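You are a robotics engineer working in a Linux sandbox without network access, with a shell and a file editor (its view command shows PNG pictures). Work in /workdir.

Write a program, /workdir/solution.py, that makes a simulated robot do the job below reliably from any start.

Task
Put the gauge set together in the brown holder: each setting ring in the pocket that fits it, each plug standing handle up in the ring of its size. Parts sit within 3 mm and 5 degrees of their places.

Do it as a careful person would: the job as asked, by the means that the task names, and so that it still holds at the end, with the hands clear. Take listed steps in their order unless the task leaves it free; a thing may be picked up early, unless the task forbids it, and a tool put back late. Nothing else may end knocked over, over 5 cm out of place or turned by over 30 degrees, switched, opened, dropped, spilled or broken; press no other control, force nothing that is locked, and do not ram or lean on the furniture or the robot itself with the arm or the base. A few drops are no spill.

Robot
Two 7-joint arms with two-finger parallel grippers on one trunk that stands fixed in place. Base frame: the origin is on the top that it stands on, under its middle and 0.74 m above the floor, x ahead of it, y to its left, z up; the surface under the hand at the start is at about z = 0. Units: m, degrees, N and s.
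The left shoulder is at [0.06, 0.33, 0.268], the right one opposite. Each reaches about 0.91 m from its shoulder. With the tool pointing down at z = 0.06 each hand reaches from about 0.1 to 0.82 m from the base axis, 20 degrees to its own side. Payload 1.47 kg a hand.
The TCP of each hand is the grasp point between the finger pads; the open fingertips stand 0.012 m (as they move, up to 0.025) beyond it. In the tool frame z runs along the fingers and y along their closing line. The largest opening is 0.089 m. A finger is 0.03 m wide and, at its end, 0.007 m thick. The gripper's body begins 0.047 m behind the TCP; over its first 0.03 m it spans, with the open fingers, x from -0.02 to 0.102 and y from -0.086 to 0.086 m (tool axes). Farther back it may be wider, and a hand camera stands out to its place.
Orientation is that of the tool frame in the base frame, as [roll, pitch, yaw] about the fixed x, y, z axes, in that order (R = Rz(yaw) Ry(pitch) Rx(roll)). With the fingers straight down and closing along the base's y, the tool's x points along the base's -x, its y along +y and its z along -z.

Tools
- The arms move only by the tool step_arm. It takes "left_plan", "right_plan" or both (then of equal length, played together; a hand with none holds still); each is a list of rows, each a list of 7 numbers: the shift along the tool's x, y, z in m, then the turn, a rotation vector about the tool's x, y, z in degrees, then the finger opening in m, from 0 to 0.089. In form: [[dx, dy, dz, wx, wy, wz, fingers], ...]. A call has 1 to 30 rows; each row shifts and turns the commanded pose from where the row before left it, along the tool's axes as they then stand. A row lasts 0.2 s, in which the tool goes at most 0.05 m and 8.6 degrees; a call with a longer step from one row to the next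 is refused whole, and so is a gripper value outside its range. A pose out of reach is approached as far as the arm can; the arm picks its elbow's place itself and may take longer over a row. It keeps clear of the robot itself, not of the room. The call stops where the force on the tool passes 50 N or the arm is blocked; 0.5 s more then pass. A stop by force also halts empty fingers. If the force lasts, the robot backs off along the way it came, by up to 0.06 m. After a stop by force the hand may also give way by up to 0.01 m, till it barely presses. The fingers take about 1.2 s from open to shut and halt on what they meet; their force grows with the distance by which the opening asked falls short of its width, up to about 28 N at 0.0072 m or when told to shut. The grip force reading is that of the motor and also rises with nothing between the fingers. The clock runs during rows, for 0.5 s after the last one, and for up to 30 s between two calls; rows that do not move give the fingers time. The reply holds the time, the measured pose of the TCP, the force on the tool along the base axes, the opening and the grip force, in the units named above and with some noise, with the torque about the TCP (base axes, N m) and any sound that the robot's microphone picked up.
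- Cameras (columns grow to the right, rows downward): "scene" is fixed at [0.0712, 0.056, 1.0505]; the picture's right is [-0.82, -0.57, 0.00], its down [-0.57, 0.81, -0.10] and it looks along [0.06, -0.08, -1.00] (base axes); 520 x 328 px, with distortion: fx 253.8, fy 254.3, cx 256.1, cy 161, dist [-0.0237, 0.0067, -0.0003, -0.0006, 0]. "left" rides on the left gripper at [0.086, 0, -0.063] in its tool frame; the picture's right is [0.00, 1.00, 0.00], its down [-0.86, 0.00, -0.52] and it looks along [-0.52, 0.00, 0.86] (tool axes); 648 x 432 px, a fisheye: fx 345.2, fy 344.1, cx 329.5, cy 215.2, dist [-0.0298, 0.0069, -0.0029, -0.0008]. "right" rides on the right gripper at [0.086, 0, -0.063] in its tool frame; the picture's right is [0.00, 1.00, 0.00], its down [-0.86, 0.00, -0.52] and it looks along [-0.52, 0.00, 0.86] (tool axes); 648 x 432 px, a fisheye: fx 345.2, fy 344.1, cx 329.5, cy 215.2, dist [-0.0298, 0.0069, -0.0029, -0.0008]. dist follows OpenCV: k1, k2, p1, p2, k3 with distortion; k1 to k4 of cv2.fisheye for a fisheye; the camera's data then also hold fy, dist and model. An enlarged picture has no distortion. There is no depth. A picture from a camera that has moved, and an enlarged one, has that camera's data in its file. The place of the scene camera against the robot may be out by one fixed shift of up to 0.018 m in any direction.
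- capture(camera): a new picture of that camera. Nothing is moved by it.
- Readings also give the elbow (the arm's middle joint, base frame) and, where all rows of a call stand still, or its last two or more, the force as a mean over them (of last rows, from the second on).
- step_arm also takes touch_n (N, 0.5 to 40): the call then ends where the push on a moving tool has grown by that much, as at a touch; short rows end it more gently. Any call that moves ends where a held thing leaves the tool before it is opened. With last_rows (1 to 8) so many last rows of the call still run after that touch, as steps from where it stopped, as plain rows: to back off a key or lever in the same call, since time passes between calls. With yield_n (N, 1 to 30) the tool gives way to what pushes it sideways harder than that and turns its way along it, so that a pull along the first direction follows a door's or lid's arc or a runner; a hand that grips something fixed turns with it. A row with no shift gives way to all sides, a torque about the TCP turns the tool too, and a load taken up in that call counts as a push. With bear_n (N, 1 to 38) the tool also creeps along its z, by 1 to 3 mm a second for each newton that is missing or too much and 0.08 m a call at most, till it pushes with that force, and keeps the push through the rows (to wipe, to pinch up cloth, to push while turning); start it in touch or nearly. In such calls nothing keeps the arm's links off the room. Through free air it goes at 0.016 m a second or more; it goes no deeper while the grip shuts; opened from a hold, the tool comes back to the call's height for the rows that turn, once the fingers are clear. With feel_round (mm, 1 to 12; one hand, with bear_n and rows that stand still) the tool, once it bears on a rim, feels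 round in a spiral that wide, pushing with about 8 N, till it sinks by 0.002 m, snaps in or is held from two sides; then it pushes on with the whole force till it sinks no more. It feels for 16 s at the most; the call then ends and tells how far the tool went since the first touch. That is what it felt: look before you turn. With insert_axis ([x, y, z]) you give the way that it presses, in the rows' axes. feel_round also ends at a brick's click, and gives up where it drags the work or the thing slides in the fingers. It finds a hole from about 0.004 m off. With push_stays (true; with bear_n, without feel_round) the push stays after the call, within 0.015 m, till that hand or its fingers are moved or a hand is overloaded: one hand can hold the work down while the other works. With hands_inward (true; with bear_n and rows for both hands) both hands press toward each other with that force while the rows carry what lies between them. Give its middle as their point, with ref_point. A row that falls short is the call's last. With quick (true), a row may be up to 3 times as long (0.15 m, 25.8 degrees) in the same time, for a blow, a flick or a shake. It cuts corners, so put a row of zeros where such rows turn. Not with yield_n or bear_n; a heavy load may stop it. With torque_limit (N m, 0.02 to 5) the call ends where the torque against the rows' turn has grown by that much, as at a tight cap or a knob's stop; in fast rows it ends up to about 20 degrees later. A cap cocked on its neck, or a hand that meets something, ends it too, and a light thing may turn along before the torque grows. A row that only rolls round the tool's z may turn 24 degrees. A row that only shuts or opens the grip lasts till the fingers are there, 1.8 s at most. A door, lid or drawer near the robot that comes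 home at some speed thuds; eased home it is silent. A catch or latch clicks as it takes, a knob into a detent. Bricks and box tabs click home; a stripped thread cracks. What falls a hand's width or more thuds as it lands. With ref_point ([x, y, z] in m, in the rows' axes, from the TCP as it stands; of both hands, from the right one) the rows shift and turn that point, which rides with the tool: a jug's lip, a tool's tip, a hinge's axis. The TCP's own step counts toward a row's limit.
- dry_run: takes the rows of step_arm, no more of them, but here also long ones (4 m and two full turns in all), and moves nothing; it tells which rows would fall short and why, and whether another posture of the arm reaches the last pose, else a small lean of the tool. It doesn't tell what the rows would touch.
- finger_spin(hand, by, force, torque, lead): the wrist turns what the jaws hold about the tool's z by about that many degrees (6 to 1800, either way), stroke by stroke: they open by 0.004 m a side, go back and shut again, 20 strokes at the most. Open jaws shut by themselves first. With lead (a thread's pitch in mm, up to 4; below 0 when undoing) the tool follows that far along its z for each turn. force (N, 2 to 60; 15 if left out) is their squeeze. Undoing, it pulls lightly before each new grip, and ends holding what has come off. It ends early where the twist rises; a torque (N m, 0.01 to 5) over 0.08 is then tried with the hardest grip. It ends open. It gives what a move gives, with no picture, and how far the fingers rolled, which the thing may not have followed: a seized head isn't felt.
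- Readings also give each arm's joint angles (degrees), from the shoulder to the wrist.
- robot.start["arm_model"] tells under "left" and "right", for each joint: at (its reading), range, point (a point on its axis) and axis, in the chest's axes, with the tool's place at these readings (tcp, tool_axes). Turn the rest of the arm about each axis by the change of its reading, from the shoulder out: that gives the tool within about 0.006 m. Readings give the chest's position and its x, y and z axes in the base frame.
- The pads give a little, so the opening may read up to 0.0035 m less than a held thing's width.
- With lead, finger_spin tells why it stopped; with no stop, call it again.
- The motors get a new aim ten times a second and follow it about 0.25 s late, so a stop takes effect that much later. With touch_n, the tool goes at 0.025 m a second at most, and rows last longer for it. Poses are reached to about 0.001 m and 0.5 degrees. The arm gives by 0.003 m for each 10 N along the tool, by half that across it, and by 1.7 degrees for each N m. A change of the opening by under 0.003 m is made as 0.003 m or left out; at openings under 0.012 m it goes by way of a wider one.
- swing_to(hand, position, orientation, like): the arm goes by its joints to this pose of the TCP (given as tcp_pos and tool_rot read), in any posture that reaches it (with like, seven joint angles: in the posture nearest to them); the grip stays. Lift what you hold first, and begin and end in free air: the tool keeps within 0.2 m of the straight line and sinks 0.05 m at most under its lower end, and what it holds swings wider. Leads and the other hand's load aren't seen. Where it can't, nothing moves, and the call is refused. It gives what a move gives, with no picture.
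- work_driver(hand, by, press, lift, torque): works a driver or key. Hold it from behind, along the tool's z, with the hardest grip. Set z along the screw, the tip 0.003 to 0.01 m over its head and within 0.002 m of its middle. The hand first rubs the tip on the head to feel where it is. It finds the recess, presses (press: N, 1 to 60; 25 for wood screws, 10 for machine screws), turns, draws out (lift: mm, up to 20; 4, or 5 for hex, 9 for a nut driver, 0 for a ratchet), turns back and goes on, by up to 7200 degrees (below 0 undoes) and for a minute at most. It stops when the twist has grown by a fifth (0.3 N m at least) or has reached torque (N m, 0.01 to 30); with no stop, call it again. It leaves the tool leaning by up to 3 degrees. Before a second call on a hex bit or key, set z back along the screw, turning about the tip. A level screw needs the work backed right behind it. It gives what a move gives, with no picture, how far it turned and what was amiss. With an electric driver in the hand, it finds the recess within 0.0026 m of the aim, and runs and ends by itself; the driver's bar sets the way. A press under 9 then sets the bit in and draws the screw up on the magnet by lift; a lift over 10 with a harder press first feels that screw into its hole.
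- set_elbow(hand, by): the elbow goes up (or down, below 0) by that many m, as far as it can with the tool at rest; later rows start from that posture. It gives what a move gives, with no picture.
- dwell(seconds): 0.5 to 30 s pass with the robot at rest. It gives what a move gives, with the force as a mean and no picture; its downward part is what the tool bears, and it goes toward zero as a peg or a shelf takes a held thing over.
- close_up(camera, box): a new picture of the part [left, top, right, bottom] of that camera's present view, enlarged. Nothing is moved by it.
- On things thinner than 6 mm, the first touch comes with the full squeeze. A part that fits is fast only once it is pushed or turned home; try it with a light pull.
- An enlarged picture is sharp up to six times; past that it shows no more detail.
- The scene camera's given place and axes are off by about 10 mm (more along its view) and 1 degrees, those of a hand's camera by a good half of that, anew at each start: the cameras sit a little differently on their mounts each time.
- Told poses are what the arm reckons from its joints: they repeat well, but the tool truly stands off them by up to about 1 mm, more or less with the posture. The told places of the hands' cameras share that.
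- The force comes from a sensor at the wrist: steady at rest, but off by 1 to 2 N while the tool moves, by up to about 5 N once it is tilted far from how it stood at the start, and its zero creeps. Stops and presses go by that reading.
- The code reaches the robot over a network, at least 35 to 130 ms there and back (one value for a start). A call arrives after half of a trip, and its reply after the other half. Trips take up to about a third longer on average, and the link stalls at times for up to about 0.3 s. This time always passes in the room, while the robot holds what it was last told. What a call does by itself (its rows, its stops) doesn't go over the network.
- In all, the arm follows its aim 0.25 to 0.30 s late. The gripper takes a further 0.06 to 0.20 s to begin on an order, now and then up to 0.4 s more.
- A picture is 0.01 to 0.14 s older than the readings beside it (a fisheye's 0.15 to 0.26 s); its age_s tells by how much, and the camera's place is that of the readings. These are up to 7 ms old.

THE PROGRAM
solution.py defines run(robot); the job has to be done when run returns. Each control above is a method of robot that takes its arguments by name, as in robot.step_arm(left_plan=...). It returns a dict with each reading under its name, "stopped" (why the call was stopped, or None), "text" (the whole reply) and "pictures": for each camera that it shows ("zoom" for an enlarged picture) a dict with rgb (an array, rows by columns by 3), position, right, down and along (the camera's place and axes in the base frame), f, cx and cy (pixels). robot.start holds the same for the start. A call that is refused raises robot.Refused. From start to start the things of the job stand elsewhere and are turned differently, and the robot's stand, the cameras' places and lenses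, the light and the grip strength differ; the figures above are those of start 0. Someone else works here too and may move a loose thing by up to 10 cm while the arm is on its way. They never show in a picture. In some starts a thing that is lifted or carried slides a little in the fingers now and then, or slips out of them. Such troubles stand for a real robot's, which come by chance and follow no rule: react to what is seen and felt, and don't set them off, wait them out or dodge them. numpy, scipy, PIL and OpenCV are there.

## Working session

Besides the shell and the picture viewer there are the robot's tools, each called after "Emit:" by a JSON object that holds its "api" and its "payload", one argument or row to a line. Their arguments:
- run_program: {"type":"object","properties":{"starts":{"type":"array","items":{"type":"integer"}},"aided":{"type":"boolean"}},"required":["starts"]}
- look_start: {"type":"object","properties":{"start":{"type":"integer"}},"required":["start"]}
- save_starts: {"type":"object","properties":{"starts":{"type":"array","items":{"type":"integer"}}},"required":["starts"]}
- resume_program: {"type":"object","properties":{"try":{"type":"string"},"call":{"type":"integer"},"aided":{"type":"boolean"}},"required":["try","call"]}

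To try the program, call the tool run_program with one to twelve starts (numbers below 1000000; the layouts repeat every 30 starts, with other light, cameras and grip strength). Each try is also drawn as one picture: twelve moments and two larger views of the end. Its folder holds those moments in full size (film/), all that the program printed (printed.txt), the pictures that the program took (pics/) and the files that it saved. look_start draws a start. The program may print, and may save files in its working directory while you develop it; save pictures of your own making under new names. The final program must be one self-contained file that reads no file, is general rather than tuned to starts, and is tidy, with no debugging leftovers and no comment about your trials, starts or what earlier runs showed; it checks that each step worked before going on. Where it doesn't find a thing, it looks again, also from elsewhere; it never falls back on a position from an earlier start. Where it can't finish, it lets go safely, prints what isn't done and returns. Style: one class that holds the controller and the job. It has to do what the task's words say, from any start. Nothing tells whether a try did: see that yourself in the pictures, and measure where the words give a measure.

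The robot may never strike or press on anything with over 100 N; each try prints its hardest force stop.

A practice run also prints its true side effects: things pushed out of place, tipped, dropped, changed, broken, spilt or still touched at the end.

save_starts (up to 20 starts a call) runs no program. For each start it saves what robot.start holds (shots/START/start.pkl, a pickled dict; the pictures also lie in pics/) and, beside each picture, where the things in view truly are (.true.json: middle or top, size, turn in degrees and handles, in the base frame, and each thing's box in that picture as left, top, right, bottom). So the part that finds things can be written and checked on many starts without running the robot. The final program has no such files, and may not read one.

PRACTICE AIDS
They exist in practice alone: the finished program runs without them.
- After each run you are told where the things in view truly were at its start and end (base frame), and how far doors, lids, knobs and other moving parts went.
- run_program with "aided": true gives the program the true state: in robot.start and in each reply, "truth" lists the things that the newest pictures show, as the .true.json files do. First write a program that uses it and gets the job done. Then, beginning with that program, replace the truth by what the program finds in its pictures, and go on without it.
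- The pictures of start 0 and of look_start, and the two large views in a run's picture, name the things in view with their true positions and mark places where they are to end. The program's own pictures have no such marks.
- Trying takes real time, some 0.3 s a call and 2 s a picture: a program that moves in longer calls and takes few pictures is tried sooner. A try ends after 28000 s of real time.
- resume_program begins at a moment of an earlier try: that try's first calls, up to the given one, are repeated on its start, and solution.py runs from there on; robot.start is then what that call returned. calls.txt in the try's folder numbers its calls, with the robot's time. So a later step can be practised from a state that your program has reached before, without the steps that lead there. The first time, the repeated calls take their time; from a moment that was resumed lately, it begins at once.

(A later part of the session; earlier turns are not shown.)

```bash
cd /workdir; cat dev/p3_job.py
```

```text
    # Finding the parts

    def part(self, kind, size):
        return next(part for part in self.parts if (part.kind, part.size) == (kind, size))

    def plug_places(self):
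        return [middle_of("plug", part.pose) for part in self.parts if part.kind == "plug" and part.pose is not None]

    def is_known(self, seed):
        """Whether a seed is just a part whose place is known, as its view shows it."""
        sight = unit(seed.middle - seed.view.origin)
        return any(np.linalg.norm(np.cross(middle_of(part.kind, part.pose) - seed.view.origin, sight)) < 0.014
                   for part in self.parts if part.kind == seed.kind and part.pose is not None)

    def look_at(self, seed, others, avoid):
        """Bring a camera to a seed, from a side where no other plug is in line and away from yaws to avoid."""
        yaws = np.arange(0, 360, 20)
        sights = np.c_[np.cos(np.radians(yaws)), np.sin(np.radians(yaws)), 0 * yaws]
        costs = np.zeros(len(yaws))
        for other in others:
            offset = (other - seed.middle) * [1, 1, 0]
            if 0.02 < np.linalg.norm(offset) < 0.12:
                costs += 5 * (np.linalg.norm(np.cross(sights, offset), axis=1) < 0.028)
        for sight in avoid:
            costs += 6 * (sights @ sight > 0.7)
        upright_plug = seed.kind == "plug" and seed.axis[2] > 0.9
        for hand in HANDS[::-1] if seed.middle[1] > 0.07 else HANDS:
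            self.make_way_for(hand)
            for pitch in (-18, -5) if upright_plug else (15, 0):
                if self.aim_camera(hand, seed.middle - 0.01 * UP, 0.21, yaws, pitch, costs):
                    avoid.append(unit(self.pose(hand)[1] @ self.camera[hand].along * [1, 1, 0]))
                    return hand
        return None

    def inspect(self, seed, others, lying):
        """Pose and size of the part that a seed stands for, from close by; None if there is none."""
        avoid, evidence = [], np.zeros(len(BORES))
        for _ in range(3):
            hand = self.look_at(seed, others, avoid)
            if hand is None:
                return None
            near = [s for s in seeds_in(self.overview(hand), seed.kind, lying)
                    if np.linalg.norm(s.middle[:2] - seed.middle[:2]) < 0.035 and not self.is_known(s)]
            if not near:
                return None
            seed = max(near, key=lambda s: s.score)
            guess = pose_at(seed.kind, seed.middle, align(UP, seed.axis))
            view = self.close_up(hand, outline_of(seed.kind, SIZES[-1], guess, 0.008))
            if seed.kind == "ring":
                fit = measure_ring(view, seed.middle, SIZES, 0.006)
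                if fit.share > 0.6:
                    return fit
            else:
                fits = [measure_plug(view, seed.middle, seed.axis, size, 0.008) for size in SIZES]
                evidence += [plug_size_evidence(view, fit) * (fit.share > 0.5) for fit in fits]
                fit = fits[evidence.argmax()]
                if fit.share > 0.6 and evidence.max() > max(0.1, 1.8 * np.sort(evidence)[-2]):
                    return fit
            if seed.score < 0.9:
                return None
        return None

    def identify(self, kind, views, lying=False):
        """Inspect what looks like a part of a kind in the views, until none is missing."""
        seeds = sorted((s for view in views for s in seeds_in(view, kind, lying)), key=lambda s: -s.score)
        seeds = [seeds[i] for i in peaks(np.array([s.middle for s in seeds]), np.array([s.score for s in seeds]),
                                         0.8, 0.025, 14)]
        others = self.plug_places() + [s.middle for s in seeds if s.kind == "plug" and s.score > 1]
        for seed in seeds:
            if all(part.pose is not None for part in self.parts if part.kind == kind):
                return
            fit = None if self.is_known(seed) else self.inspect(seed, others, lying)
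            if fit and not self.part(kind, fit.size).done:
                self.note_pose(self.part(kind, fit.size), fit.pose)

    def note_pose(self, part, pose):
        """Keep a part's pose, and take its outline out of the map of other things."""
        part.pose = pose
        inside = self.footprint(part, 0.006)
        self.terrain[inside] = np.minimum(self.terrain[inside], 0.0 if pose[0][2] < 0.004 else HOLDER_TOP)

    def survey(self):
        """Find the holder, calibrate both cameras on it, and find the parts."""
        views = []
        for attempt in range(3):
            views += self.scan("right", attempt)
            self.pockets = self.find_pockets(views)
            if self.pockets is not None:
                break
        else:
            raise RuntimeError("the holder was not found")
        self.calibrate("right", views)
        left = self.scan("left")
        self.calibrate("left", left)
        for kind in ("ring", "plug"):
            self.identify(kind, views + left)

    def search(self, part, near):
        """Look for a missing part round the place where it was last, then all over the table."""
        if near is not None:
            seed, avoid, views = Record(kind="ring", middle=np.r_[near[:2], 0.12]), [], []
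            for _ in range(2):
                hand = self.look_at(seed, [], avoid)
                views = [self.overview(hand)] if hand else []
                self.identify(part.kind, views, lying=True)
                if part.pose is not None:
                    return
        for attempt in range(3):
            for hand in HANDS:
                self.identify(part.kind, self.scan(hand, attempt), lying=True)
                if part.pose is not None:
                    return
        raise RuntimeError("it was not found")

    # Planning grasps

    def seat(self, part):
        return np.r_[self.pockets[part.size], POCKET_FLOOR]

    @staticmethod
    def grip_width(part):
        return RING_DIAMETERS[part.size] if part.kind == "ring" else HANDLE_FLATS[part.size]

    def approach_width(self, part):
        return min(self.grip_width(part) + (0.022 if part.kind == "ring" else 0.03), OPEN)

    def grasp_pose(self, part, axes):
        """Where the tool takes a part at an orientation, with the fingertips clear of what it rests on."""
        tips = self.hand_points(self.grip_width(part))[:, 2].max() * axes[:, 2]
        corner = tips[2] - 0.015 * abs(axes[2, 0])
        lowest = outline_of(part.kind, part.size, part.pose)[:, 2].min()
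        if part.kind == "ring":
            middle = part.pose[0] + 0.6 * RING_HEIGHT * part.pose[1][:, 2]
            position = middle - tips
            position[2] = part.pose[0][2] + HOLDER_TOP - POCKET_FLOOR + 0.0017 - corner
        else:
            position = part.pose[0] + 0.055 * part.pose[1][:, 2] - tips + 0.015 * axes[:, 2]
            position[2] = max(position[2], max(lowest, 0.0) + 0.002 - corner)
        return position, axes

    def options_at(self, poses, points, skip, costs):
        """Options for rank(): tool poses with a hover point each, dearer the closer the hand comes to other things."""
        heights = self.heights(skip)
        maps = [ndimage.maximum_filter(heights, size) for size in (1, 3, 7)]
        options = []
        for (position, axes), cost in zip(poses, costs):
            placed = position + points @ axes.T
            crowding = [np.clip(self.overlap(m, placed).max() / 0.004, 0, 1) for m in maps]
            lift = SWING_HEIGHT - min(placed[:, 2].min(), skip.pose[0][2] if skip.pose else POCKET_FLOOR)
            hover = position + lift * UP - max(lift - 0.07, 0) * axes[:, 2] * [1, 1, 0]
            options.append(Record(pose=(position, axes), hover=hover, cost=cost + np.dot(crowding, (20, 5, 1.5))))
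        return options

    def pick_options(self, part, pitch):
        """Ways to take a part such that the tool has this pitch once the part is upright."""
        axes = part.pose[1]
        if tilt_of(axes) > 45:
            upright = align(axes[:, 2], UP)
            down = np.sign(pitch) * upright[:, 2]
            orientations, costs = [upright.T @ tool_axes(np.degrees(np.arctan2(down[1], down[0])), pitch)], [0]
        else:
            corner = np.degrees(np.arctan2(axes[1, 0], axes[0, 0])) if part.kind == "plug" else 0
            steps = np.arange(0, 360, 15)
            orientations = [tool_axes(corner + step, pitch) for step in steps]
            costs = [(0, 3, 6, 3)[step // 15 % 4] * (part.kind == "plug") for step in steps]
        poses = [self.grasp_pose(part, orientation) for orientation in orientations]
        return self.options_at(poses, self.hand_points(self.approach_width(part)), part, costs)

    def place_options(self, part, grip, foot):
        """Ways to stand a part upright on a spot, given its pose in the tool's frame."""
        level = align(tool_axes(0) @ grip[1][:, 2], UP) @ tool_axes(0)
        orientations = [turn(yaw * UP) @ level for yaw in np.radians(np.arange(0, 360, 15))]
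        poses = [(foot - axes @ grip[0], axes) for axes in orientations]
        return self.options_at(poses, self.hand_points(self.grip_width(part) + RELEASE), part, np.zeros(len(poses)))

    @staticmethod
    def seen_from(tool, pose):
        """A pose in the frame of the tool."""
        return (pose[0] - tool[0]) @ tool[1], tool[1].T @ pose[1]

    def plan_grasps(self, part):
        """Grasps of a part, best first; those from which the same hand cannot seat it come last."""
        plans = []
        lying = tilt_of(part.pose[1]) > 45
        for pitch, extra in PITCHES["lying" if lying else part.kind]:
            if plans and plans[0].cost < extra + 3:
                break
            options = self.pick_options(part, pitch)
            for hand in HANDS:
                picks = self.rank(hand, options)[:5]
                if picks:
                    grip = self.seen_from(picks[0].pose, part.pose)
                    places = self.rank(hand, self.place_options(part, grip, self.seat(part)), moving=False)
                    for pick in picks:
                        onward = [place.cost + 0.3 * np.linalg.norm(place.posture - pick.posture) for place in places
                                  if wrist_turn(place.posture) == wrist_turn(pick.posture)]
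                        pick.direct = min(onward, default=np.inf) < DETOUR_COST
                        pick.cost += extra + min(onward + [DETOUR_COST])
                    plans = sorted(plans + picks, key=lambda plan: plan.cost)
        return plans

    # Handling a part

    def lifted(self, hand, pose, height):
        """A pose raised until the lowest point of hand and load is at a height."""
        return pose[0] + max(height + self.lowest_point(hand, pose[1]) - pose[0][2], 0) * UP, pose[1]

    def measure(self, hand, part, pose, floor, reach):
        """Fit a part to a close view of a pose that it may have."""
        view = self.close_up(hand, outline_of(part.kind, part.size, pose, reach + 0.002))
        middle = middle_of(part.kind, pose)
        if part.kind == "ring":
            return measure_ring(view, middle, [part.size], reach, floor)
        return measure_plug(view, middle, pose[1][:, 2], part.size, reach)

    def remeasure(self, hand, part):
        """Measure a part again where it is believed to be; it counts as missing if it isn't there."""
        fit = self.measure(hand, part, part.pose, 0.0, 0.01)
        if fit.share < 0.5:
            self.lose(part, middle_of(part.kind, part.pose))
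            raise RuntimeError("it is no longer where it was")
        part.pose = fit.pose

    @staticmethod
    def lose(part, place):
        part.pose, part.last_seen, part.done = None, place, False

    def holds(self, hand):
        part = self.load[hand]
        return part is not None and -0.004 < self.state[f"{hand}_width"] - self.grip_width(part) < 0.004

    def pick(self, part):
        """Take a part; returns the plan that was followed."""
        for plan in self.plan_grasps(part)[:8]:
            hand, axes = plan.hand, plan.pose[1]
            self.make_way_for(hand)
            above = self.lifted(hand, plan.pose, CLEAR_HEIGHT)
            if self.travel(hand, (plan.hover, axes), plan.posture) and self.in_reach(hand, above, plan.pose):
                break
        else:
            raise RuntimeError("no hand can reach it")
        self.opening[hand] = self.approach_width(part)
        self.go(hand, above)
        self.remeasure(hand, part)
        goal = self.grasp_pose(part, axes)
        self.go(hand, (np.r_[goal[0][:2], above[0][2]], axes))
        if self.move(hand, goal, step=0.005, touch_n=4):
            raise RuntimeError("the fingers met something on their way down")
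        self.remeasure(hand, part)
        goal = self.grasp_pose(part, axes)
        if np.linalg.norm(goal[0] - self.pose(hand)[0]) > 0.001:
            self.go(hand, goal, step=0.005)
        self.load[hand] = part
        part.grip = self.seen_from(self.pose(hand), part.pose)
        self.set_fingers(hand, 0.0)
        if not self.holds(hand):
            raise RuntimeError("the fingers did not close on it")
        part.pose = None
        return plan

    def measure_grip(self, hand, view):
        """Find the held part in a close view: as it was last, or slid and turned in the fingers."""
        part, (position, axes) = self.load[hand], view.tool
        middle = position + axes @ middle_of(part.kind, part.grip)

        def best_fit(leans, slack):
            guesses = [pose_at(part.kind, middle, axes @ turn([0, lean, 0]) @ part.grip[1] @ turn(spin * UP))
                       for lean in np.radians(leans) for spin in (HANDLE_SPINS if part.kind == "plug" else [0])]
            return fit_pose(view, part.kind, part.size, guesses, slack, 0.012, axes)

        firm, slid = best_fit([0], HELD_SLACK), best_fit([0, -7, 7, -15, 15, -24, 24], SLID_SLACK)
        fit = slid if slid.quality > firm.quality + 0.08 else firm
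        if fit.quality > 0.45:
            part.grip = self.seen_from(view.tool, fit.pose)
        return fit

    def held_outline(self, hand, margin):
        part, (position, axes) = self.load[hand], self.pose(hand)
        return position + outline_of(part.kind, part.size, part.grip, margin) @ axes.T

    def upright_at(self, hand, foot):
        """The tool pose nearest the present one that stands the held part upright on a spot."""
        grip, axes = self.load[hand].grip, self.aim[hand][1]
        axes = align(axes @ grip[1][:, 2], UP) @ axes
        return foot - axes @ grip[0], axes

    def foot_height(self, hand):
        position, axes = self.pose(hand)
        return (position + axes @ self.load[hand].grip[0])[2]

    def carry(self, hand, foot):
        """Bring the held part upright over a spot, if the hand finds a way there."""
        part = self.load[hand]
        self.rise(hand, CLEAR_HEIGHT)
        options = [option for option in self.rank(hand, self.place_options(part, part.grip, foot))
                   if wrist_turn(option.posture) == wrist_turn(self.joints(hand))]
        for option in options[:6]:
            above = self.lifted(hand, option.pose, CLEAR_HEIGHT)
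            similar = np.abs(option.posture - self.joints(hand)).max() < 1.5 and tilt_of(self.aim[hand][1] @ part.grip[1]) < 20
            if not (similar and self.in_reach(hand, above, option.pose)):
                if not (self.travel(hand, (option.hover, option.pose[1]), option.posture)
                        and self.in_reach(hand, above, option.pose)):
                    continue
            self.go(hand, above, step=0.03)
            return True
        return False

    def sight_seat(self, hand, part):
        """Measure the held part and the place that it goes to in one picture; returns that place."""
        seat = self.seat(part)
        view = self.close_up(hand, np.vstack([self.held_outline(hand, 0.008),
                                              outline_of("ring", part.size, (seat, np.eye(3)), 0.004)]))
        self.measure_grip(hand, view)
        if part.kind == "ring":
            rim = self.pocket_rim(view, seat, POCKET_RADII[part.size], 0.004)
            return np.r_[rim.middle[:2], POCKET_FLOOR] if rim else seat
        ring = self.part("ring", part.size)
        fit = measure_ring(view, seat + RING_HEIGHT * UP, [part.size], 0.004, POCKET_FLOOR)
        if self.sits(ring, fit):
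            return np.r_[fit.pose[0][:2], POCKET_FLOOR]
        if ring.doubted:
            return seat
        ring.doubted, ring.done = True, False
        raise RuntimeError("its ring does not seem to sit right")

    def insert(self, hand, part):
        """Lower the held part into its place, feeling for the opening if it lands on the rim."""
        rim = HOLDER_TOP if part.kind == "ring" else POCKET_FLOOR + RING_HEIGHT
        home = POCKET_FLOOR + (0.002 if part.kind == "ring" else 0.004)
        for attempt in range(3):
            seat = self.sight_seat(hand, part)
            over = np.r_[seat[:2], rim + 0.012]
            self.go(hand, self.upright_at(hand, over), step=0.02)
            self.measure_grip(hand, self.close_up(hand, self.held_outline(hand, 0.01)))
            self.go(hand, self.upright_at(hand, over))
            self.move(hand, self.upright_at(hand, seat - 0.005 * UP), step=0.002, touch_n=3)
            if self.holds(hand) and self.foot_height(hand) > home:
                self.state = self.robot.step_arm(**{f"{hand}_plan": self.still(hand, 5)}, bear_n=6, feel_round=4 + attempt,
                                                 insert_axis=(-self.aim[hand][1][2]).tolist())
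                self.aim[hand] = self.pose(hand)
            if not self.holds(hand):
                raise RuntimeError("it slipped out of the fingers")
            if self.foot_height(hand) <= home:
                return
            self.rise(hand, CLEAR_HEIGHT)
        raise RuntimeError("it does not go in")

    def release(self, hand):
        """Let go of the held part and draw the hand up."""
        part, (position, axes) = self.load[hand], self.pose(hand)
        self.set_fingers(hand, self.state[f"{hand}_width"] + RELEASE)
        part.pose, self.load[hand] = (position + axes @ part.grip[0], axes @ part.grip[1]), None
        self.rise(hand, CLEAR_HEIGHT)
        self.set_fingers(hand, OPEN)

    def sits(self, part, fit):
        """Whether a fit shows a part upright on the floor of its pocket."""
        offset = fit.pose[0] - self.seat(part)
        return fit.share > 0.5 and np.linalg.norm(offset[:2]) < 0.004 and abs(offset[2]) < 0.003 and tilt_of(fit.pose[1]) < 3

    def confirm(self, part, hand=None):
        """Check that a part is in its place: from where a hand is, then from other sides."""
        seated = (self.seat(part), np.eye(3))
        seed, avoid = Record(kind=part.kind, middle=middle_of(part.kind, seated), axis=UP), []
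        for look in range(3):
            if look or hand is None:
                hand = self.look_at(seed, self.plug_places(), avoid)
            if hand and self.sits(part, self.measure(hand, part, seated, POCKET_FLOOR, 0.006)):
                part.pose, part.done = seated, True
                return True
        self.lose(part, seated[0])
        return False

    def free_spot(self, near):
        """The foot of a free place on the bare table, close to a point."""
        room = ndimage.distance_transform_edt(self.heights() == 0) * CELL
        grid = level_grid(MAP_X, MAP_Y, 0.0)
        cost = np.linalg.norm(grid[..., :2] - near[:2], axis=-1) + 10 * np.clip(0.065 - room, 0, None)
        return grid[np.unravel_index(cost.argmin(), cost.shape)]

    def put_down(self, hand, spot):
        """Lower the held part onto a spot under the hand and let go of it."""
        self.measure_grip(hand, self.close_up(hand, self.held_outline(hand, 0.01)))
        self.go(hand, self.upright_at(hand, spot + 0.02 * UP), step=0.02)
        self.move(hand, self.upright_at(hand, spot - 0.01 * UP), step=0.002, touch_n=2)
        self.release(hand)

    def set_aside(self, hand):
        """Stand the held part on a free place, if possible on one that both hands reach."""
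        for near in ([0.40, 0.05 * SIDE[hand]], [0.36, 0.2 * SIDE[hand]], self.pose(hand)[0]):
            spot = self.free_spot(np.array(near))
            if self.carry(hand, spot):
                return self.put_down(hand, spot)
        raise RuntimeError("there is no free place within reach")

    def assemble(self, part):
        """One attempt to bring a part from wherever it is to its place."""
        if part.pose is not None and np.linalg.norm(part.pose[0] - self.seat(part)) < 0.005 and self.confirm(part):
            return
        if part.pose is None:
            self.search(part, part.last_seen)
        plan = self.pick(part)
        if not (plan.direct and self.carry(plan.hand, self.seat(part))):
            return self.set_aside(plan.hand)
        self.insert(plan.hand, part)
        self.release(plan.hand)
        if not self.confirm(part, plan.hand):
            raise RuntimeError("it does not sit right")

    def recover(self, hand):
        """After a failed step: put down what is held, or note that it is lost, and lift the hand."""
        part = self.load[hand]
        if self.holds(hand):
            self.set_aside(hand)
        elif part:
            position, axes = self.pose(hand)
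            self.lose(part, position + axes @ part.grip[0])
            self.load[hand] = None
            self.set_fingers(hand, self.approach_width(part))
        self.rise(hand, CLEAR_HEIGHT)

    def let_go(self, hand):
        """The last resort for a held part: straight down until it rests on something."""
        position, axes = self.aim[hand]
        for _ in range(3):
            if self.foot_height(hand) < 0.002 or self.move(hand, (position - self.foot_height(hand) * UP, axes), step=0.005, touch_n=2):
                break
        self.release(hand)

    def attempt(self, topic, step, *arguments):
        """Run a step; tell what went wrong if it fails."""
        try:
            step(*arguments)
        except self.troubles as trouble:
            print(f"Trouble with {topic}: {trouble}.")
            return False
        return True

    def free_hands(self):
        for hand in HANDS:
            topic = f"the {hand} hand"
            if not any(self.attempt(topic, self.recover, hand) for _ in range(2)) and self.load[hand]:
                self.attempt(topic, self.let_go, hand)

    @staticmethod
    def name(part):
        return f"the {BORES[part.size] * 1000:.0f} mm {part.kind}"

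    def next_part(self):
        """The first part that is still worth a try; a plug has to wait for its ring."""
        return next((part for part in self.parts if not part.done and part.tries < TRIES
                     and (part.kind == "ring" or self.part("ring", part.size).done)), None)

    def final_check(self):
        """Look at each pair once more, since later work may have disturbed it."""
        for size in SIZES:
            ring, plug = self.part("ring", size), self.part("plug", size)
            if ring.done:
                self.confirm(plug if plug.done else ring)

    def run(self):
        if any(self.attempt("the survey", self.survey) for _ in range(2)):
            while self.next_part():
                while part := self.next_part():
                    part.tries += 1
                    if not self.attempt(self.name(part), self.assemble, part):
                        self.free_hands()
                self.attempt("the final check", self.final_check)
        for hand in HANDS:
            self.attempt(f"the {hand} hand", self.park, hand)
        missing = [self.name(part) for part in self.parts if not part.done]
        print(f"Not in place: {', '.join(missing)}." if missing else "All rings and plugs are in place.")


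def run(robot):
    GaugeSetJob(robot).run()
```

```bash
cd /workdir; cat dev/p1b_vision.py; cat dev/trace.py; cat dev/lib.py; cat tr.sh
```

```text
def ring_edges(size):
    """Edges of a ring's top face: (feature, points, their directions, the side where the feature rises)."""
    outward = circle(48)
    along = np.cross(UP, outward)
    outer = (RING_DIAMETERS[size] / 2 - RING_CHAMFER / 2) * outward + (RING_HEIGHT - RING_CHAMFER / 2) * UP
    bore = BORES[size] / 2 * outward + (RING_HEIGHT - RING_CHAMFER) * UP
    return [("steel", outer, along, -outward), ("steel", bore[::2], along[::2], outward[::2])]


def plug_edges(size, eye):
    """Edges of a plug's green band and the outline of its handle, as seen from a point in its own frame."""
    corners, normals = HANDLE_FLATS[size] / np.sqrt(3) * circle(6), circle(6, np.pi / 6)
    top = PLUG_HEIGHT - HANDLE_CHAMFER
    band, outline = [], []
    facing = normals @ unit(eye - 0.05 * UP) - HANDLE_FLATS[size] / 2 / np.linalg.norm(eye - 0.05 * UP)
    for k, normal in enumerate(normals):
        side = corners[(k + 1) % 6] - corners[k]
        points = corners[k] + np.linspace(0.15, 0.85, 6)[:, None] * side
        if facing[k] > 0.2:
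            band += [(p + z * UP, side, sign * UP) for p in points for z, sign in zip(PLUG_BAND, (1, -1))]
        if facing[k] < 0 and eye[2] > PLUG_HEIGHT:
            bevel = HANDLE_CHAMFER * (UP - normal) * ((eye - points[0] - top * UP) @ (normal + UP) < 0)
            outline += [(p + top * UP + bevel, side, normal + UP) for p in points]
        if (facing[k] < 0) != (facing[k - 1] < 0):
            outline += [(corners[k] + z * UP, UP, corners[k]) for z in np.linspace(PLUG_BAND[1] + 0.002, top, 12)]
    return [(name, *map(np.array, zip(*edge))) for name, edge in (("light", outline), ("green", band)) if edge]


def edge_marks(view, kind, size, pose):
    """Where a view should show a part's edges, and its scale there in pixels per metre."""
    foot, axes = pose
    marks = []
    edges = ring_edges(size) if kind == "ring" else plug_edges(size, (view.origin - foot) @ axes)
    for name, points, along, rising in edges:
        pixels, ahead, aside = project(view, foot + (points + 1e-4 * np.array([0 * along, unit(along), rising])) @ axes.T)
        normals = unit((ahead - pixels)[:, ::-1] * [1, -1] + 1e-9)
        normals *= np.sign(np.sum(normals * (aside - pixels), axis=1, keepdims=True) + 1e-15)
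        marks.append(Record(name=name, points=points, pixels=pixels, normals=normals))
    return marks, view.focal[0] / np.linalg.norm(foot + MIDDLE[kind] * axes[:, 2] - view.origin)


def best_shift(view, marks, scale, reach):
    """The shift in the picture, within a reach in metres, at which most of the marks lie on edges."""
    step = max(0.0007 * scale, 1.0)
    steps = np.arange(-int(reach * scale / step), int(reach * scale / step) + 1) * step
    shifts = np.stack(np.meshgrid(steps, steps), axis=-1).reshape(-1, 1, 2)
    score = 0
    for mark in marks:
        high, low = (sample(feature(view, mark.name), mark.pixels + shifts + (side * 1.3 * step - BLOOM) * mark.normals)
                     for side in (1, -1))
        rise = np.nan_to_num(high - low) / EDGE_RISE[mark.name]
        score += np.sqrt(np.clip(rise - 0.3, 0, 4)).mean(axis=1) / len(marks)
    return score.max(), shifts[score.argmax(), 0]


def fit_pose(view, kind, size, guesses, slack, reach, basis=np.eye(3)):
    """Fit a part's edges to a view, starting from the guess that suits it best.

    The slack tells how far the pose is likely to be off, along and about the axes of the basis.
    Bright areas spread in a picture, so each feature's bloom is fitted along with the pose.
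    The result's share tells how much of its least supported edge lies where the pose puts it.
    """
    shifts = [best_shift(view, *edge_marks(view, kind, size, guess), reach) for guess in guesses]
    chosen = int(np.argmax([score for score, _ in shifts]))
    guess, shift = guesses[chosen], shifts[chosen][1]
    slack = np.r_[slack, 0.2 if kind == "plug" else 0.0]

    def posed(x):
        axes = turn(basis @ (slack[3:] * x[3:6])) @ guess[1]
        return guess[0] + MIDDLE[kind] * (guess[1] - axes)[:, 2] + basis @ (slack[:3] * x[:3]), axes

    def misses(x):
        foot, axes = posed(x)
        across = np.sum((project(view, foot + points @ axes.T) - targets) * normals, axis=1)
        return (across - BLOOM - 0.6 * x[blooms]) / (0.0002 * scale + 0.2)

    x, prior = np.zeros(8), 3 * np.eye(8)
    for window in (0.0016, 0.0011, 0.0007, 0.0007):
        marks, scale = edge_marks(view, kind, size, posed(x))
        targets, strong, blooms = [], [], []
        for mark in marks:
            index = 7 if mark.name == "green" else 6
            expected = mark.pixels + shift - (BLOOM + 0.6 * x[index]) * mark.normals
            offsets, rise = find_steps(feature(view, mark.name), expected, mark.normals, window * scale)
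            targets += list(expected + offsets[:, None] * mark.normals)
            strong += list(rise > EDGE_RISE[mark.name])
            blooms += [index] * len(rise)
        points, normals = np.vstack([m.points for m in marks]), np.vstack([m.normals for m in marks])
        targets, weights = np.array(targets), np.array(strong, float)
        for _ in range(5):
            miss = misses(x)
            jacobian = np.array([misses(x + 0.01 * d) - miss for d in np.eye(8)]) / 0.01
            x = x - np.linalg.solve(jacobian * weights @ jacobian.T + prior, jacobian @ (weights * miss) + prior @ x)
            weights = strong / (1 + (misses(x) / 1.5) ** 2)
        shift = 0.0
    shares = [group.mean() for group in np.split(weights > 0.3, np.cumsum([len(m.points) for m in marks])[:-1])]
    return Record(kind=kind, size=size, pose=posed(x), shares=shares, share=min(shares), x=x,
                  quality=weights.mean() - 0.01 * x @ x)


def peaks(points, scores, least, spacing, most):
    """Indices of the best scores whose points keep a spacing from each other."""
    chosen, scores = [], np.nan_to_num(scores, nan=-1.0)
    while len(chosen) < most and len(scores) and scores.max() > least:
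        chosen.append(scores.argmax())
        scores = np.where(np.linalg.norm(points - points[chosen[-1]], axis=1) < spacing, -1.0, scores)
    return chosen


def ring_seeds(view):
    """Likely rings in a view: bright annuli with a darker bore, taken to lie on the table."""
    cell = 0.002
    grid = level_grid(*(np.arange(c - 0.5, c + 0.5, cell) for c in view.origin[:2]), RING_HEIGHT)
    steel = sample(feature(view, "steel"), project(view, grid))
    steel = np.nan_to_num(steel, nan=np.nanmedian(steel))
    offsets = np.arange(-18, 19) * cell
    radius = np.hypot(offsets[:, None], offsets)

    def mean(low, high):
        kernel = ((radius >= low) & (radius < high)).astype(np.float32)
        return cv2.filter2D(steel, -1, kernel / kernel.sum())

    scores = np.max([mean(bore / 2 + 0.002, outer / 2 - 0.001)
                     - np.maximum(mean(outer / 2 + 0.002, outer / 2 + 0.007), mean(0, bore / 2 - 0.001) - 0.05)
                     for bore, outer in zip(BORES, RING_DIAMETERS)], axis=0)
    points, scores = grid[scores > 0.1], scores[scores > 0.1]
    seeds = []
    for i in peaks(points, scores, 0.1, 0.025, 10):
        guess = [(points[i] - RING_HEIGHT * UP, np.eye(3))]
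        quality = max(fit_pose(view, "ring", size, guess, LEVEL_SLACK, 0.005).quality for size in SIZES)
        seeds.append(Record(kind="ring", score=scores[i] + quality, middle=points[i], axis=UP, view=view))
    return seeds


def plug_scores(view, middles, axis):
    """How much a view looks like a dark handle with a green band, for handles with these middles and an axis."""
    sight = unit(view.origin - middles)
    side = unit(np.cross(axis, sight) + 1e-9)
    front = np.cross(side, axis)

    def mean(name, places):
        points = np.stack([middles + (z - MIDDLE["plug"]) * axis + s * side + f * front for z, s, f in places])
        return sample(feature(view, name), project(view, points)).mean(axis=0)

    heights = (0.042, 0.05, 0.058, 0.066)
    inside = mean("light", [(z, s, 0) for z in heights for s in (-0.0035, 0.0035)] + [(0.07, 0, -0.002)])
    flanks = [mean("light", [(z, s, 0) for z in heights]) for s in (-0.0115, 0.0115)]
    beyond = mean("light", [(0.073, s, -0.011) for s in (-0.004, 0.004)])
    band = mean("green", [(np.mean(PLUG_BAND), s, 0.007) for s in (-0.003, 0, 0.003)])
    contrast = np.minimum(np.minimum(*flanks), beyond + 0.3) - inside
    return np.minimum(contrast, 0.6) + 0.2 * contrast + 2 * band


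def plug_seeds(view, lying):
    """Likely plugs in a view, standing or, if asked for, lying as well."""
    light = feature(view, "light")
    filled = np.nan_to_num(light, nan=np.nanmin(light))
    stride = max(int(view.focal[0] / view.origin[2] * 0.0018), 1)
    dark = cv2.morphologyEx(filled, cv2.MORPH_BLACKHAT, np.ones((16 * stride + 1,) * 2, np.uint8)) > 0.35
    dark = ndimage.binary_erosion(dark & ~view.hidden, np.ones((3, 3)))
    directions = rays(view, np.argwhere(dark[::stride, ::stride])[:, ::-1] * stride)
    directions = directions[np.linalg.norm(meet_level(view, directions, 0.05) - view.origin, axis=1) < 0.62]
    families = [(MIDDLE["plug"] + STAND_FLOOR / 2, UP)] + [(0.012, axis) for axis in circle(24) if lying]
    middles = np.array([meet_level(view, directions, height) for height, _ in families])
    scores = np.nan_to_num([plug_scores(view, m, axis) for m, (_, axis) in zip(middles, families)], nan=-1.0)
    best = scores.argmax(axis=0)
    return [Record(kind="plug", score=scores[best[i], i], middle=middles[best[i], i], axis=families[best[i]][1],
                   view=view) for i in peaks(middles[0], scores.max(axis=0), 0.5, 0.022, 16)]


def seeds_in(view, kind, lying):
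    return ring_seeds(view) if kind == "ring" else plug_seeds(view, lying)


def plug_size_evidence(view, fit):
    """How plainly a view shows both flanks and the shoulder of the measuring head that a fitted plug should have."""
    foot, axis, radius = fit.pose[0], fit.pose[1][:, 2], BORES[fit.size] / 2
    side = unit(np.cross(axis, view.origin - foot))
    front = np.cross(side, axis)
    angles = np.radians(np.linspace(-75, 75, 25))[:, None]
    arc = np.cos(angles) * front + np.sin(angles) * side
    heights = np.linspace(0.008, 0.020, 25)[:, None] * axis
    channels = [np.log(c + 12) for c in cv2.split(cv2.GaussianBlur(view.rgb.astype(np.float32), (0, 0), 1.0))]

    def contrast(centres, outward):
        radii = radius + np.arange(-0.0009, 0.001, 0.00015)[:, None, None]
        values = np.array([sample(c, project(view, foot + centres + radii * outward)) for c in channels])
        return np.nan_to_num(values[:, 4:] - values[:, :-4])

    flanks = [np.linalg.norm(contrast(heights, s * side).mean(axis=2), axis=0).max() for s in (1, -1)]
    shoulder = np.median(np.linalg.norm(contrast(PLUG_SHOULDER * axis - 0.0003 * arc, arc), axis=0).max(axis=0))
    return min(flanks) * np.sqrt(min(shoulder, 1.5))


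def middle_of(kind, pose):
    return pose[0] + MIDDLE[kind] * pose[1][:, 2]


def pose_at(kind, middle, axes):
    return middle - MIDDLE[kind] * axes[:, 2], axes


def outline_of(kind, size, pose, margin=0.0):
    """Points round the foot and the top of a part."""
    radius, height = (RING_DIAMETERS[size] / 2, RING_HEIGHT) if kind == "ring" else (0.0125, PLUG_HEIGHT)
    rim = (radius + margin) * circle(12)
    return pose[0] + np.vstack([rim - margin * UP, rim + (height + margin) * UP]) @ pose[1].T


def slid_to(view, point, height):
    """The point at a height that a view shows in the same place as the given one."""
    return view.origin + (point - view.origin) * (height - view.origin[2]) / (point[2] - view.origin[2])


def measure_ring(view, middle, sizes, reach, floor=0.0):
    """The ring that fits a close view best near a place: flat on a floor, or at another height and perhaps leaning."""
    def best_fit(heights, leans, slack):
        guesses = [pose_at("ring", slid_to(view, middle, RING_HEIGHT + height), turn(lean))
                   for height in heights for lean in leans]
        return max((fit_pose(view, "ring", size, guesses, slack, reach) for size in sizes), key=lambda fit: fit.quality)

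    flat = best_fit([floor], [np.zeros(3)], LEVEL_SLACK)
    if flat.quality > 0.85:
        return flat
    other = best_fit([0.0, 0.008, 0.018, 0.03], np.vstack([np.zeros(3), 0.25 * circle(6)]), FREE_SLACK)
    differs = abs(other.pose[0][2] - floor) > 0.003 or tilt_of(other.pose[1]) > 6
    return other if differs and other.quality > flat.quality + 0.1 else flat


def measure_plug(view, middle, axis, size, reach):
    """The plug of a size that fits a close view best near a place: standing, leaning or lying about along an axis."""
    def best_fit(leans, slack):
        guesses = [pose_at("plug", middle, lean @ turn(spin * UP)) for lean in leans for spin in HANDLE_SPINS]
        return fit_pose(view, "plug", size, guesses, slack, reach)

    if axis[2] < 0.7:
        return best_fit([turn(swing * UP) @ align(UP, axis) for swing in np.radians([-8, -4, 0, 4, 8])], FREE_SLACK)
    upright = best_fit([np.eye(3)], UPRIGHT_SLACK)
    if upright.quality > 0.7:
        return upright
    leaning = best_fit([align(UP, axis), *turn(0.15 * circle(6))], FREE_SLACK)
    return leaning if tilt_of(leaning.pose[1]) > 5 and leaning.quality > upright.quality + 0.15 else upright


import pickle, time, traceback
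_T=open('trace.txt','w'); _LOG={'views':[]}; _S=Record(n=0,truth=[],time=0,depth=0,job=None)
np.set_printoptions(suppress=True,linewidth=200)
def _p(*a): print(f'{_S.n:3d} {_S.time:6.1f}','  '*_S.depth,*a,file=_T,flush=True)
def _mm(v): return np.round(np.asarray(v)*1000,1).tolist()
class Spy:
    def __init__(s,robot): s.r=robot; s.start=robot.start; s.Refused=robot.Refused
    def __getattr__(s,name):
        f=getattr(s.r,name)
        def g(**k):
            _S.n+=1
            try: r=f(**k)
            except s.Refused as e:
                _p('REFUSED',name,str(e)[:160],np.round(k.get('position',0),3),np.round(k.get('like',0))); raise
            _S.time=r.get('time',_S.time)
            if name in('capture','close_up'): _S.truth=r.get('truth') or []
            if name=='dry_run' and 'every row' not in r['text']: _p('dry',r['text'][:230].replace('\n',' '))
            if name in('step_arm','swing_to'):
                h=k.get('hand') or ('left' if 'left_plan' in k else 'right')
                opt={a:b for a,b in k.items() if a in('touch_n','feel_round')}
                snd=[l for l in r['text'].split('\n') if 'sound' in l.lower() or 'heard' in l.lower()]
                far=name=='swing_to' and np.abs(np.array(r[h+'_joint angles'])-k['like']).max()>20
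                if r['stopped'] or opt or snd or far: _p(name,h,opt,_mm(r[h+'_tcp_pos']),'F',r[h+'_contact_force'],'w',r[h+'_width'],(r['stopped'] or '').split('; the commanded')[0][14:],snd,(np.round(k['like']),r[h+'_joint angles']) if far else '')
            return r
        return g
def _err(kind,pose,truth):
    c=pose[0]+pose[1][:,2]*(0.009 if kind=='ring' else 0.035)
    T=[t for t in truth if kind in t['name']]
    s=f'at {_mm(pose[0])} tilt {tilt_of(pose[1]):.1f}'
    if not T: return s
    t=min(T,key=lambda t:np.linalg.norm(c-t['centre']))
    return s+f" err {_mm(c-t['centre'])} true tilt {t['tilt']} size {t['size'][:2]}"
def _fit(f): return 'None' if f is None else f'{f.kind}{f.size} q{f.quality:.2f} sh{np.round(f.shares,2)} '+_err(f.kind,f.pose,_S.truth)
def _wrap(name,before=None,after=None):
    f=getattr(GaugeSetJob,name)
    def g(self,*a,**k):
        if before: _p(name,before(self,*a,**k)); _S.depth+=1
        try: r=f(self,*a,**k)
        except RuntimeError as e:
            if before: _p('!!',e)
            raise
        finally:
            if before: _S.depth-=1
        if after: _p(name,'->',after(self,r,*a,**k))
        return r
    setattr(GaugeSetJob,name,g)
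_mv=GaugeSetJob.make_view
def _make_view(self,hand,picture):
    v=_mv(self,hand,picture); v.truth=_S.truth; v.n=_S.n; v.width=self.state[f'{hand}_width']; _LOG['views'].append(v); return v
GaugeSetJob.make_view=_make_view
_mr,_mp,_pe=measure_ring,measure_plug,plug_size_evidence
def measure_ring(v,*a,**k): f=_mr(v,*a,**k); v.fit=f; _p('measure',_fit(f)); return f
def measure_plug(v,*a,**k): f=_mp(v,*a,**k); v.fit=f; _p('measure',_fit(f)); return f
def plug_size_evidence(*a): e=_pe(*a); _p('evidence',a[1].size,np.round(e,2)); return e
_fp=fit_pose
def fit_pose(v,*a,**k): f=_fp(v,*a,**k); _S.prev=_S.last; _S.last=f; return f
_S.last=None
_wrap('calibrate',after=lambda j,r,h,v:f'{h} {_mm(j.mount[h][:3])} {np.round(np.degrees(j.mount[h][3:]),2)} {_mm(j.pockets)} {j.table.front:.3f} {j.table.right:.3f}')
_wrap('inspect',before=lambda j,s,*a:f'{s.kind} {s.score:.2f} {_mm(s.middle)} {np.round(s.axis,1)}')
_wrap('assemble',before=lambda j,p:j.name(p))
_wrap('search',before=lambda j,p,n:n)
_wrap('recover',before=lambda j,*a:'')
_wrap('set_aside',before=lambda j,h:h)
_wrap('let_go',before=lambda j,h:h)
_wrap('final_check',before=lambda j:'')
_wrap('pick',after=lambda j,r,p:f"{r.hand} cost {r.cost:.1f} direct {r.direct} q {np.round(np.degrees(j.joints(r.hand)))} w {j.state[r.hand+'_width']} grip {_mm(p.grip[0])}")
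def _mg(j,f,h,v):
    v.fit=f; g=j.load[h].grip
    return f'[{"firm" if f is _S.prev else "SLID"} {_S.prev.quality:.2f} {_S.last.quality:.2f}] '+_fit(f)+f' grip {_mm(g[0])} axis {np.round(np.degrees(g[1][:2,2]),1)}'
_wrap('measure_grip',after=_mg)
_wrap('carry',after=lambda j,r,h,f:f'{r} q {np.round(np.degrees(j.joints(h)))}')
_wrap('sight_seat',after=lambda j,r,h,p:f'{_mm(r-j.seat(p))}')
_wrap('insert',after=lambda j,r,h,p:f'foot {j.foot_height(h)*1000:.1f}')
_wrap('sits',after=lambda j,r,p,f:f'{r} off {_mm(f.pose[0]-j.seat(p))}')
def run(robot):
    j=GaugeSetJob(Spy(robot)); t=time.time()
    try: j.run()
    finally:
        for v in _LOG['views']: v.features={}
        _LOG.update(mount=j.mount,pockets=j.pockets,terrain=j.terrain,table=j.table)
        pickle.dump(_LOG,open('log.pkl','wb'))
        _p('real',time.time()-t,'cpu',time.process_time())
import sys, pickle, glob, json, numpy as np, cv2, importlib
sys.path.insert(0,'/workdir')
def build(parts=('p1_head','p1b_vision','p2_motion','p3_job')):
    src=''.join(open(f'/workdir/dev/{p}.py').read() for p in parts)
    ns={'__name__':'sol'}; exec(compile(src,'sol','exec'),ns); ns.pop('__name__'); return ns
def logs(pat='009'):
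    out={}
    for d in sorted(glob.glob(f'/workdir/runs/{pat}_start*')):
        try: out[int(d.split('start')[1])]=pickle.load(open(d+'/log.pkl','rb'))
        except FileNotFoundError: pass
    return dict(sorted(out.items()))
def mont(ims,cols,out):
    H=max(i.shape[0] for i in ims);W=max(i.shape[1] for i in ims)
    ims=[cv2.copyMakeBorder(i if i.ndim==3 else cv2.cvtColor(i,cv2.COLOR_GRAY2RGB),0,H-i.shape[0],0,W-i.shape[1],0) for i in ims]
    while len(ims)%cols: ims.append(np.zeros_like(ims[0]))
    cv2.imwrite(out,np.vstack([np.hstack(ims[i:i+cols]) for i in range(0,len(ims),cols)])[...,::-1])

def draw(ns,view,fit,im=None):
    im=view.rgb.copy() if im is None else im
    marks,scale=ns['edge_marks'](view,fit.kind,fit.size,fit.pose)
    for m,c in zip(marks,((255,0,0),(255,255,0))):
        for p in m.pixels:
            if np.isfinite(p).all() and abs(p).max()<2000: cv2.circle(im,tuple(np.int32(p*16)),20 if scale>1500 else 6,c,-1,cv2.LINE_AA,4)
    return im
#!/bin/sh
# tr.sh run from to
awk -v a=$2 -v b=$3 '$1>=a && $1<=b' runs/$1/trace.txt | sed 's/it found no way there; nothing moved//; s/the force on the tool changed by as much as was asked/TOUCH/; s/it sank and bears again, or is held from two sides/SANK/; s/ size \[[^]]*\]//' | cut -c1-${4:-230}
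```

```bash
cd /workdir; grep -h "dry " runs/011_start2/trace.txt runs/011_start26/trace.txt | head -20 | cut -c1-300; grep -h REFUSED runs/011_start2/trace.txt | head -12 | cut -c1-300; python3 - <<'E'
import pickle
s=pickle.load(open('shots/0/start.pkl','rb'))
import pprint
pprint.pprint(s['arm_model']['left'],width=200,compact=True)
E
```

```text
321  382.1    dry left hand would fall short: row 3, 4, 5, 6, 7, 8 (row 3: joint 1 at its end (1 is at the shoulder); short by 0.031 m and 5.0 degrees; another posture of the arm reaches the last pose)
326  388.6    dry left hand would fall short: row 3 (row 3: the arm would meet the other arm; short by 0.042 m and 0.0 degrees; another posture of the arm reaches the last pose)
327  388.6    dry left hand would fall short: row 3 (row 3: the arm would meet the other arm; short by 0.042 m and 0.0 degrees; another posture of the arm reaches the last pose)
329  389.9    dry left hand would fall short: row 2, 3 (row 2: the arm would meet the other arm; short by 0.01 m and 0.0 degrees; another posture of the arm reaches the last pose)
330  389.9    dry left hand would fall short: row 2, 3 (row 2: the arm would meet the other arm; short by 0.01 m and 0.0 degrees; another posture of the arm reaches the last pose)
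332  391.2    dry left hand would fall short: row 3 (row 3: the arm would meet the other arm; short by 0.042 m and 0.0 degrees; another posture of the arm reaches the last pose)
334  395.6    dry left hand would fall short: row 3 (row 3: the arm would meet the other arm; short by 0.042 m and 0.0 degrees; another posture of the arm reaches the last pose)
336  398.7    dry left hand would fall short: row 2, 3 (row 2: the arm would meet the other arm; short by 0.01 m and 0.0 degrees; another posture of the arm reaches the last pose)
337  398.7    dry left hand would fall short: row 2, 3 (row 2: the arm would meet the other arm; short by 0.01 m and 0.0 degrees; another posture of the arm reaches the last pose)
339  400.0    dry left hand would fall short: row 2, 3 (row 2: the arm would meet the other arm; short by 0.01 m and 0.0 degrees; another posture of the arm reaches the last pose)
428  520.2    dry left hand would fall short: row 10, 11 (row 10: the arm would meet the other arm; short by 0.031 m and 0.0 degrees; another posture of the arm reaches the last pose)
434  522.6    dry left hand would fall short: row 10, 11 (row 10: the arm would meet the other arm; short by 0.03 m and 0.0 degrees; another posture of the arm reaches the last pose)
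436  525.7    dry left hand would fall short: row 2, 3 (row 2: the arm would meet the other arm; short by 0.03 m and 0.0 degrees; another posture of the arm reaches the last pose)
437  525.7    dry left hand would fall short: row 3, 4 (row 3: the arm would meet the other arm; short by 0.031 m and 0.0 degrees; another posture of the arm reaches the last pose)
443  530.1    dry left hand would fall short: row 10, 11 (row 10: the arm would meet the other arm; short by 0.03 m and 0.0 degrees; another posture of the arm reaches the last pose)
445  533.0    dry left hand would fall short: row 2, 3 (row 2: the arm would meet the other arm; short by 0.029 m and 0.0 degrees; another posture of the arm reaches the last pose)
446  533.0    dry left hand would fall short: row 5, 6 (row 5: the arm would meet the other arm; short by 0.03 m and 0.0 degrees; another posture of the arm reaches the last pose)
488  604.5    dry left hand would fall short: row 1, 2 (row 1: the arm would meet the other arm; short by 0.012 m and 0.0 degrees; no clear posture reaches the last pose from here; it does with the tool turned by [-13.0, -8.0, 0.0] degrees about th
489  604.5    dry left hand would fall short: row 1, 2 (row 1: the arm would meet the other arm; short by 0.012 m and 0.0 degrees; no clear posture reaches the last pose from here; it does with the tool turned by [-15.0, 4.0, 0.0] degrees about the
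490  604.5    dry left hand would fall short: row 1, 2 (row 1: the arm would meet the other arm; short by 0.012 m and 0.0 degrees; no clear posture reaches the last pose from here; it does with the tool turned by [-15.0, 4.0, 0.0] degrees about the
288  382.1    REFUSED swing_to it found no way there; nothing moved [0.161 0.222 0.169] [ 80.  20.  -1. 100.   0.  59.  95.]
290  384.2    REFUSED swing_to it found no way there; nothing moved [0.161 0.222 0.169] [ 80.  20.  -1. 100.   0.  59.  95.]
292  387.7    REFUSED swing_to it found no way there; nothing moved [0.161 0.222 0.169] [ 80.  20.  -1. 100.   0.  59.  95.]
293  387.7    REFUSED swing_to it found no way there; nothing moved [0.161 0.222 0.169] [ 79.  20.   1. 100.  -0.  59. 110.]
295  388.8    REFUSED swing_to it found no way there; nothing moved [0.161 0.222 0.169] [ 79.  20.   1. 100.  -0.  59. 110.]
297  390.0    REFUSED swing_to it found no way there; nothing moved [0.161 0.222 0.169] [ 79.  20.   1. 100.  -0.  59. 110.]
298  390.0    REFUSED swing_to it found no way there; nothing moved [0.161 0.222 0.169] [ 78.  20.   2. 100.  -1.  59. 125.]
300  391.1    REFUSED swing_to it found no way there; nothing moved [0.161 0.222 0.169] [ 78.  20.   2. 100.  -1.  59. 125.]
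302  392.4    REFUSED swing_to it found no way there; nothing moved [0.161 0.222 0.169] [ 78.  20.   2. 100.  -1.  59. 125.]
303  392.4    REFUSED swing_to it found no way there; nothing moved [0.161 0.222 0.169] [ 76.  20.   4. 100.  -2.  59.  -9.]
305  393.6    REFUSED swing_to it found no way there; nothing moved [0.161 0.222 0.169] [ 76.  20.   4. 100.  -2.  59.  -9.]
307  397.2    REFUSED swing_to it found no way there; nothing moved [0.161 0.222 0.169] [ 76.  20.   4. 100.  -2.  59.  -9.]
{'at': [73.23, -30.79, -50.8, 124.33, -24.26, 77.44, -147.54],
 'axis': [[0.0, 0.0, -1.0], [0.9575, 0.2886, 0.0], [0.1477, -0.4901, -0.859], [0.413, 0.8198, -0.3967], [-0.8254, 0.5211, 0.2174], [0.5347, 0.845, 0.0048], [-0.0026, -0.0041, 1.0]],
 'point': [[0.06, 0.33, 0.0], [0.06, 0.33, 0.0], [0.0167, 0.4736, 0.2517], [0.0639, 0.4581, 0.2687], [0.3764, 0.298, 0.2634], [0.3764, 0.298, 0.2634], [0.4409, 0.2578, 0.1664]],
 'range': [[-175.0, 175.0], [-116.0, 118.0], [-175.0, 175.0], [-3.0, 181.0], [-175.0, 175.0], [-95.0, 178.0], [-175.0, 175.0]],
 'slides': [False, False, False, False, False, False, False],
 'tcp': [0.4413, 0.2584, 0.0166],
 'tool_axes': [[-1.0, -0.0023, -0.0026], [-0.0023, 1.0, 0.0041], [0.0026, 0.0041, -1.0]]}
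```

```bash
cd /workdir; ls tmp | head -80; ls runs/011_start2/film; cat tmp/t15.py
```

```text
a.png
b.png
cat.py
iks.pkl
lay.py
m0.png
m12.png
m16.png
m4.png
m8.png
mont.py
mount0.npy
t1.py
t10.py
t11.py
t12.py
t13.py
t14.py
t15.py
t16.py
t17.py
t18.py
t19.py
t2.py
t20.py
t21.py
t3.py
t4.py
t5.py
t6.py
t7.py
t8.py
t9.py
00_0s.png
01_28s.png
02_68s.png
03_93s.png
04_150s.png
05_207s.png
06_257s.png
07_374s.png
08_460s.png
09_569s.png
10_782s.png
11_834s.png
import os; os.environ['OMP_NUM_THREADS']='1'; os.environ['OPENBLAS_NUM_THREADS']='1'
import sys; sys.path.insert(0,'dev')
from lib import *
ns=build(); globals().update(ns)
import time
from multiprocessing import Pool
def things(s):
    T={}
    for c in ('scene','left','right'):
        for t in json.load(open(f'shots/{s}/pics/000_{c}.true.json'))['things']: T[(t['name'],tuple(t['centre']))]=t
    return list(T.values())
def one(s):
    st=pickle.load(open(f'shots/{s}/start.pkl','rb')); j=GaugeSetJob(Record(start=st)); T=things(s)
    tub=[t['centre'] for t in T if 'tub' in t['name']]
    if tub: tub=tub[0]
    else:
        k=min([t['centre'] for t in T if 'inner link' in t['name']],key=lambda c:c[1]); tub=[k[0]+0.21,k[1]-0.375]
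    j.pockets=np.array([[tub[0]-0.325,tub[1]-0.010-d] for d in (0,.055,.116,.183,.256)]); j.terrain[:]=0
    j.table.right=tub[1]-0.74; j.table.front=tub[0]+0.165
    for t in T:
        if 'ring' in t['name']: p=j.part('ring',int(np.argmin(abs(np.array(RING_DIAMETERS)-t['size'][0])))); p.pose=(np.array(t['centre'])-[0,0,.009],np.eye(3))
        if 'plug' in t['name']:
            k={(16,14):0,(17,14):1,(17,16):2,(20,20):3,(25,25):4}[tuple(round(x*1000) for x in t['size'][:2])]
            j.part('plug',k).pose=(np.array(t['centre'])-[0,0,.035],turn(np.radians(t['yaw'])*UP))
    out=[]; t0=time.time()
    for p in j.parts:
        if p.pose is None: out.append('?'); continue
        pl=j.plan_grasps(p)
        if not pl: out.append('NONE'); continue
        b=pl[0]; pitch=np.degrees(np.arcsin(b.pose[1][2,0]))
        out.append(f"{b.hand[0]}{b.cost:.0f}{'' if b.direct else 'S'}{'' if abs(pitch)<1 else '(%d)'%round(pitch)}{'F' if abs(b.posture[4])>1.6 else ''}")
        p.pose=(j.seat(p),np.eye(3))
    return f"{s:2d} "+' '.join(f'{o:9s}' for o in out)+f' {time.time()-t0:.0f}s'
with Pool(2) as P:
    for r in P.imap(one,range(30)): print(r,flush=True)
```

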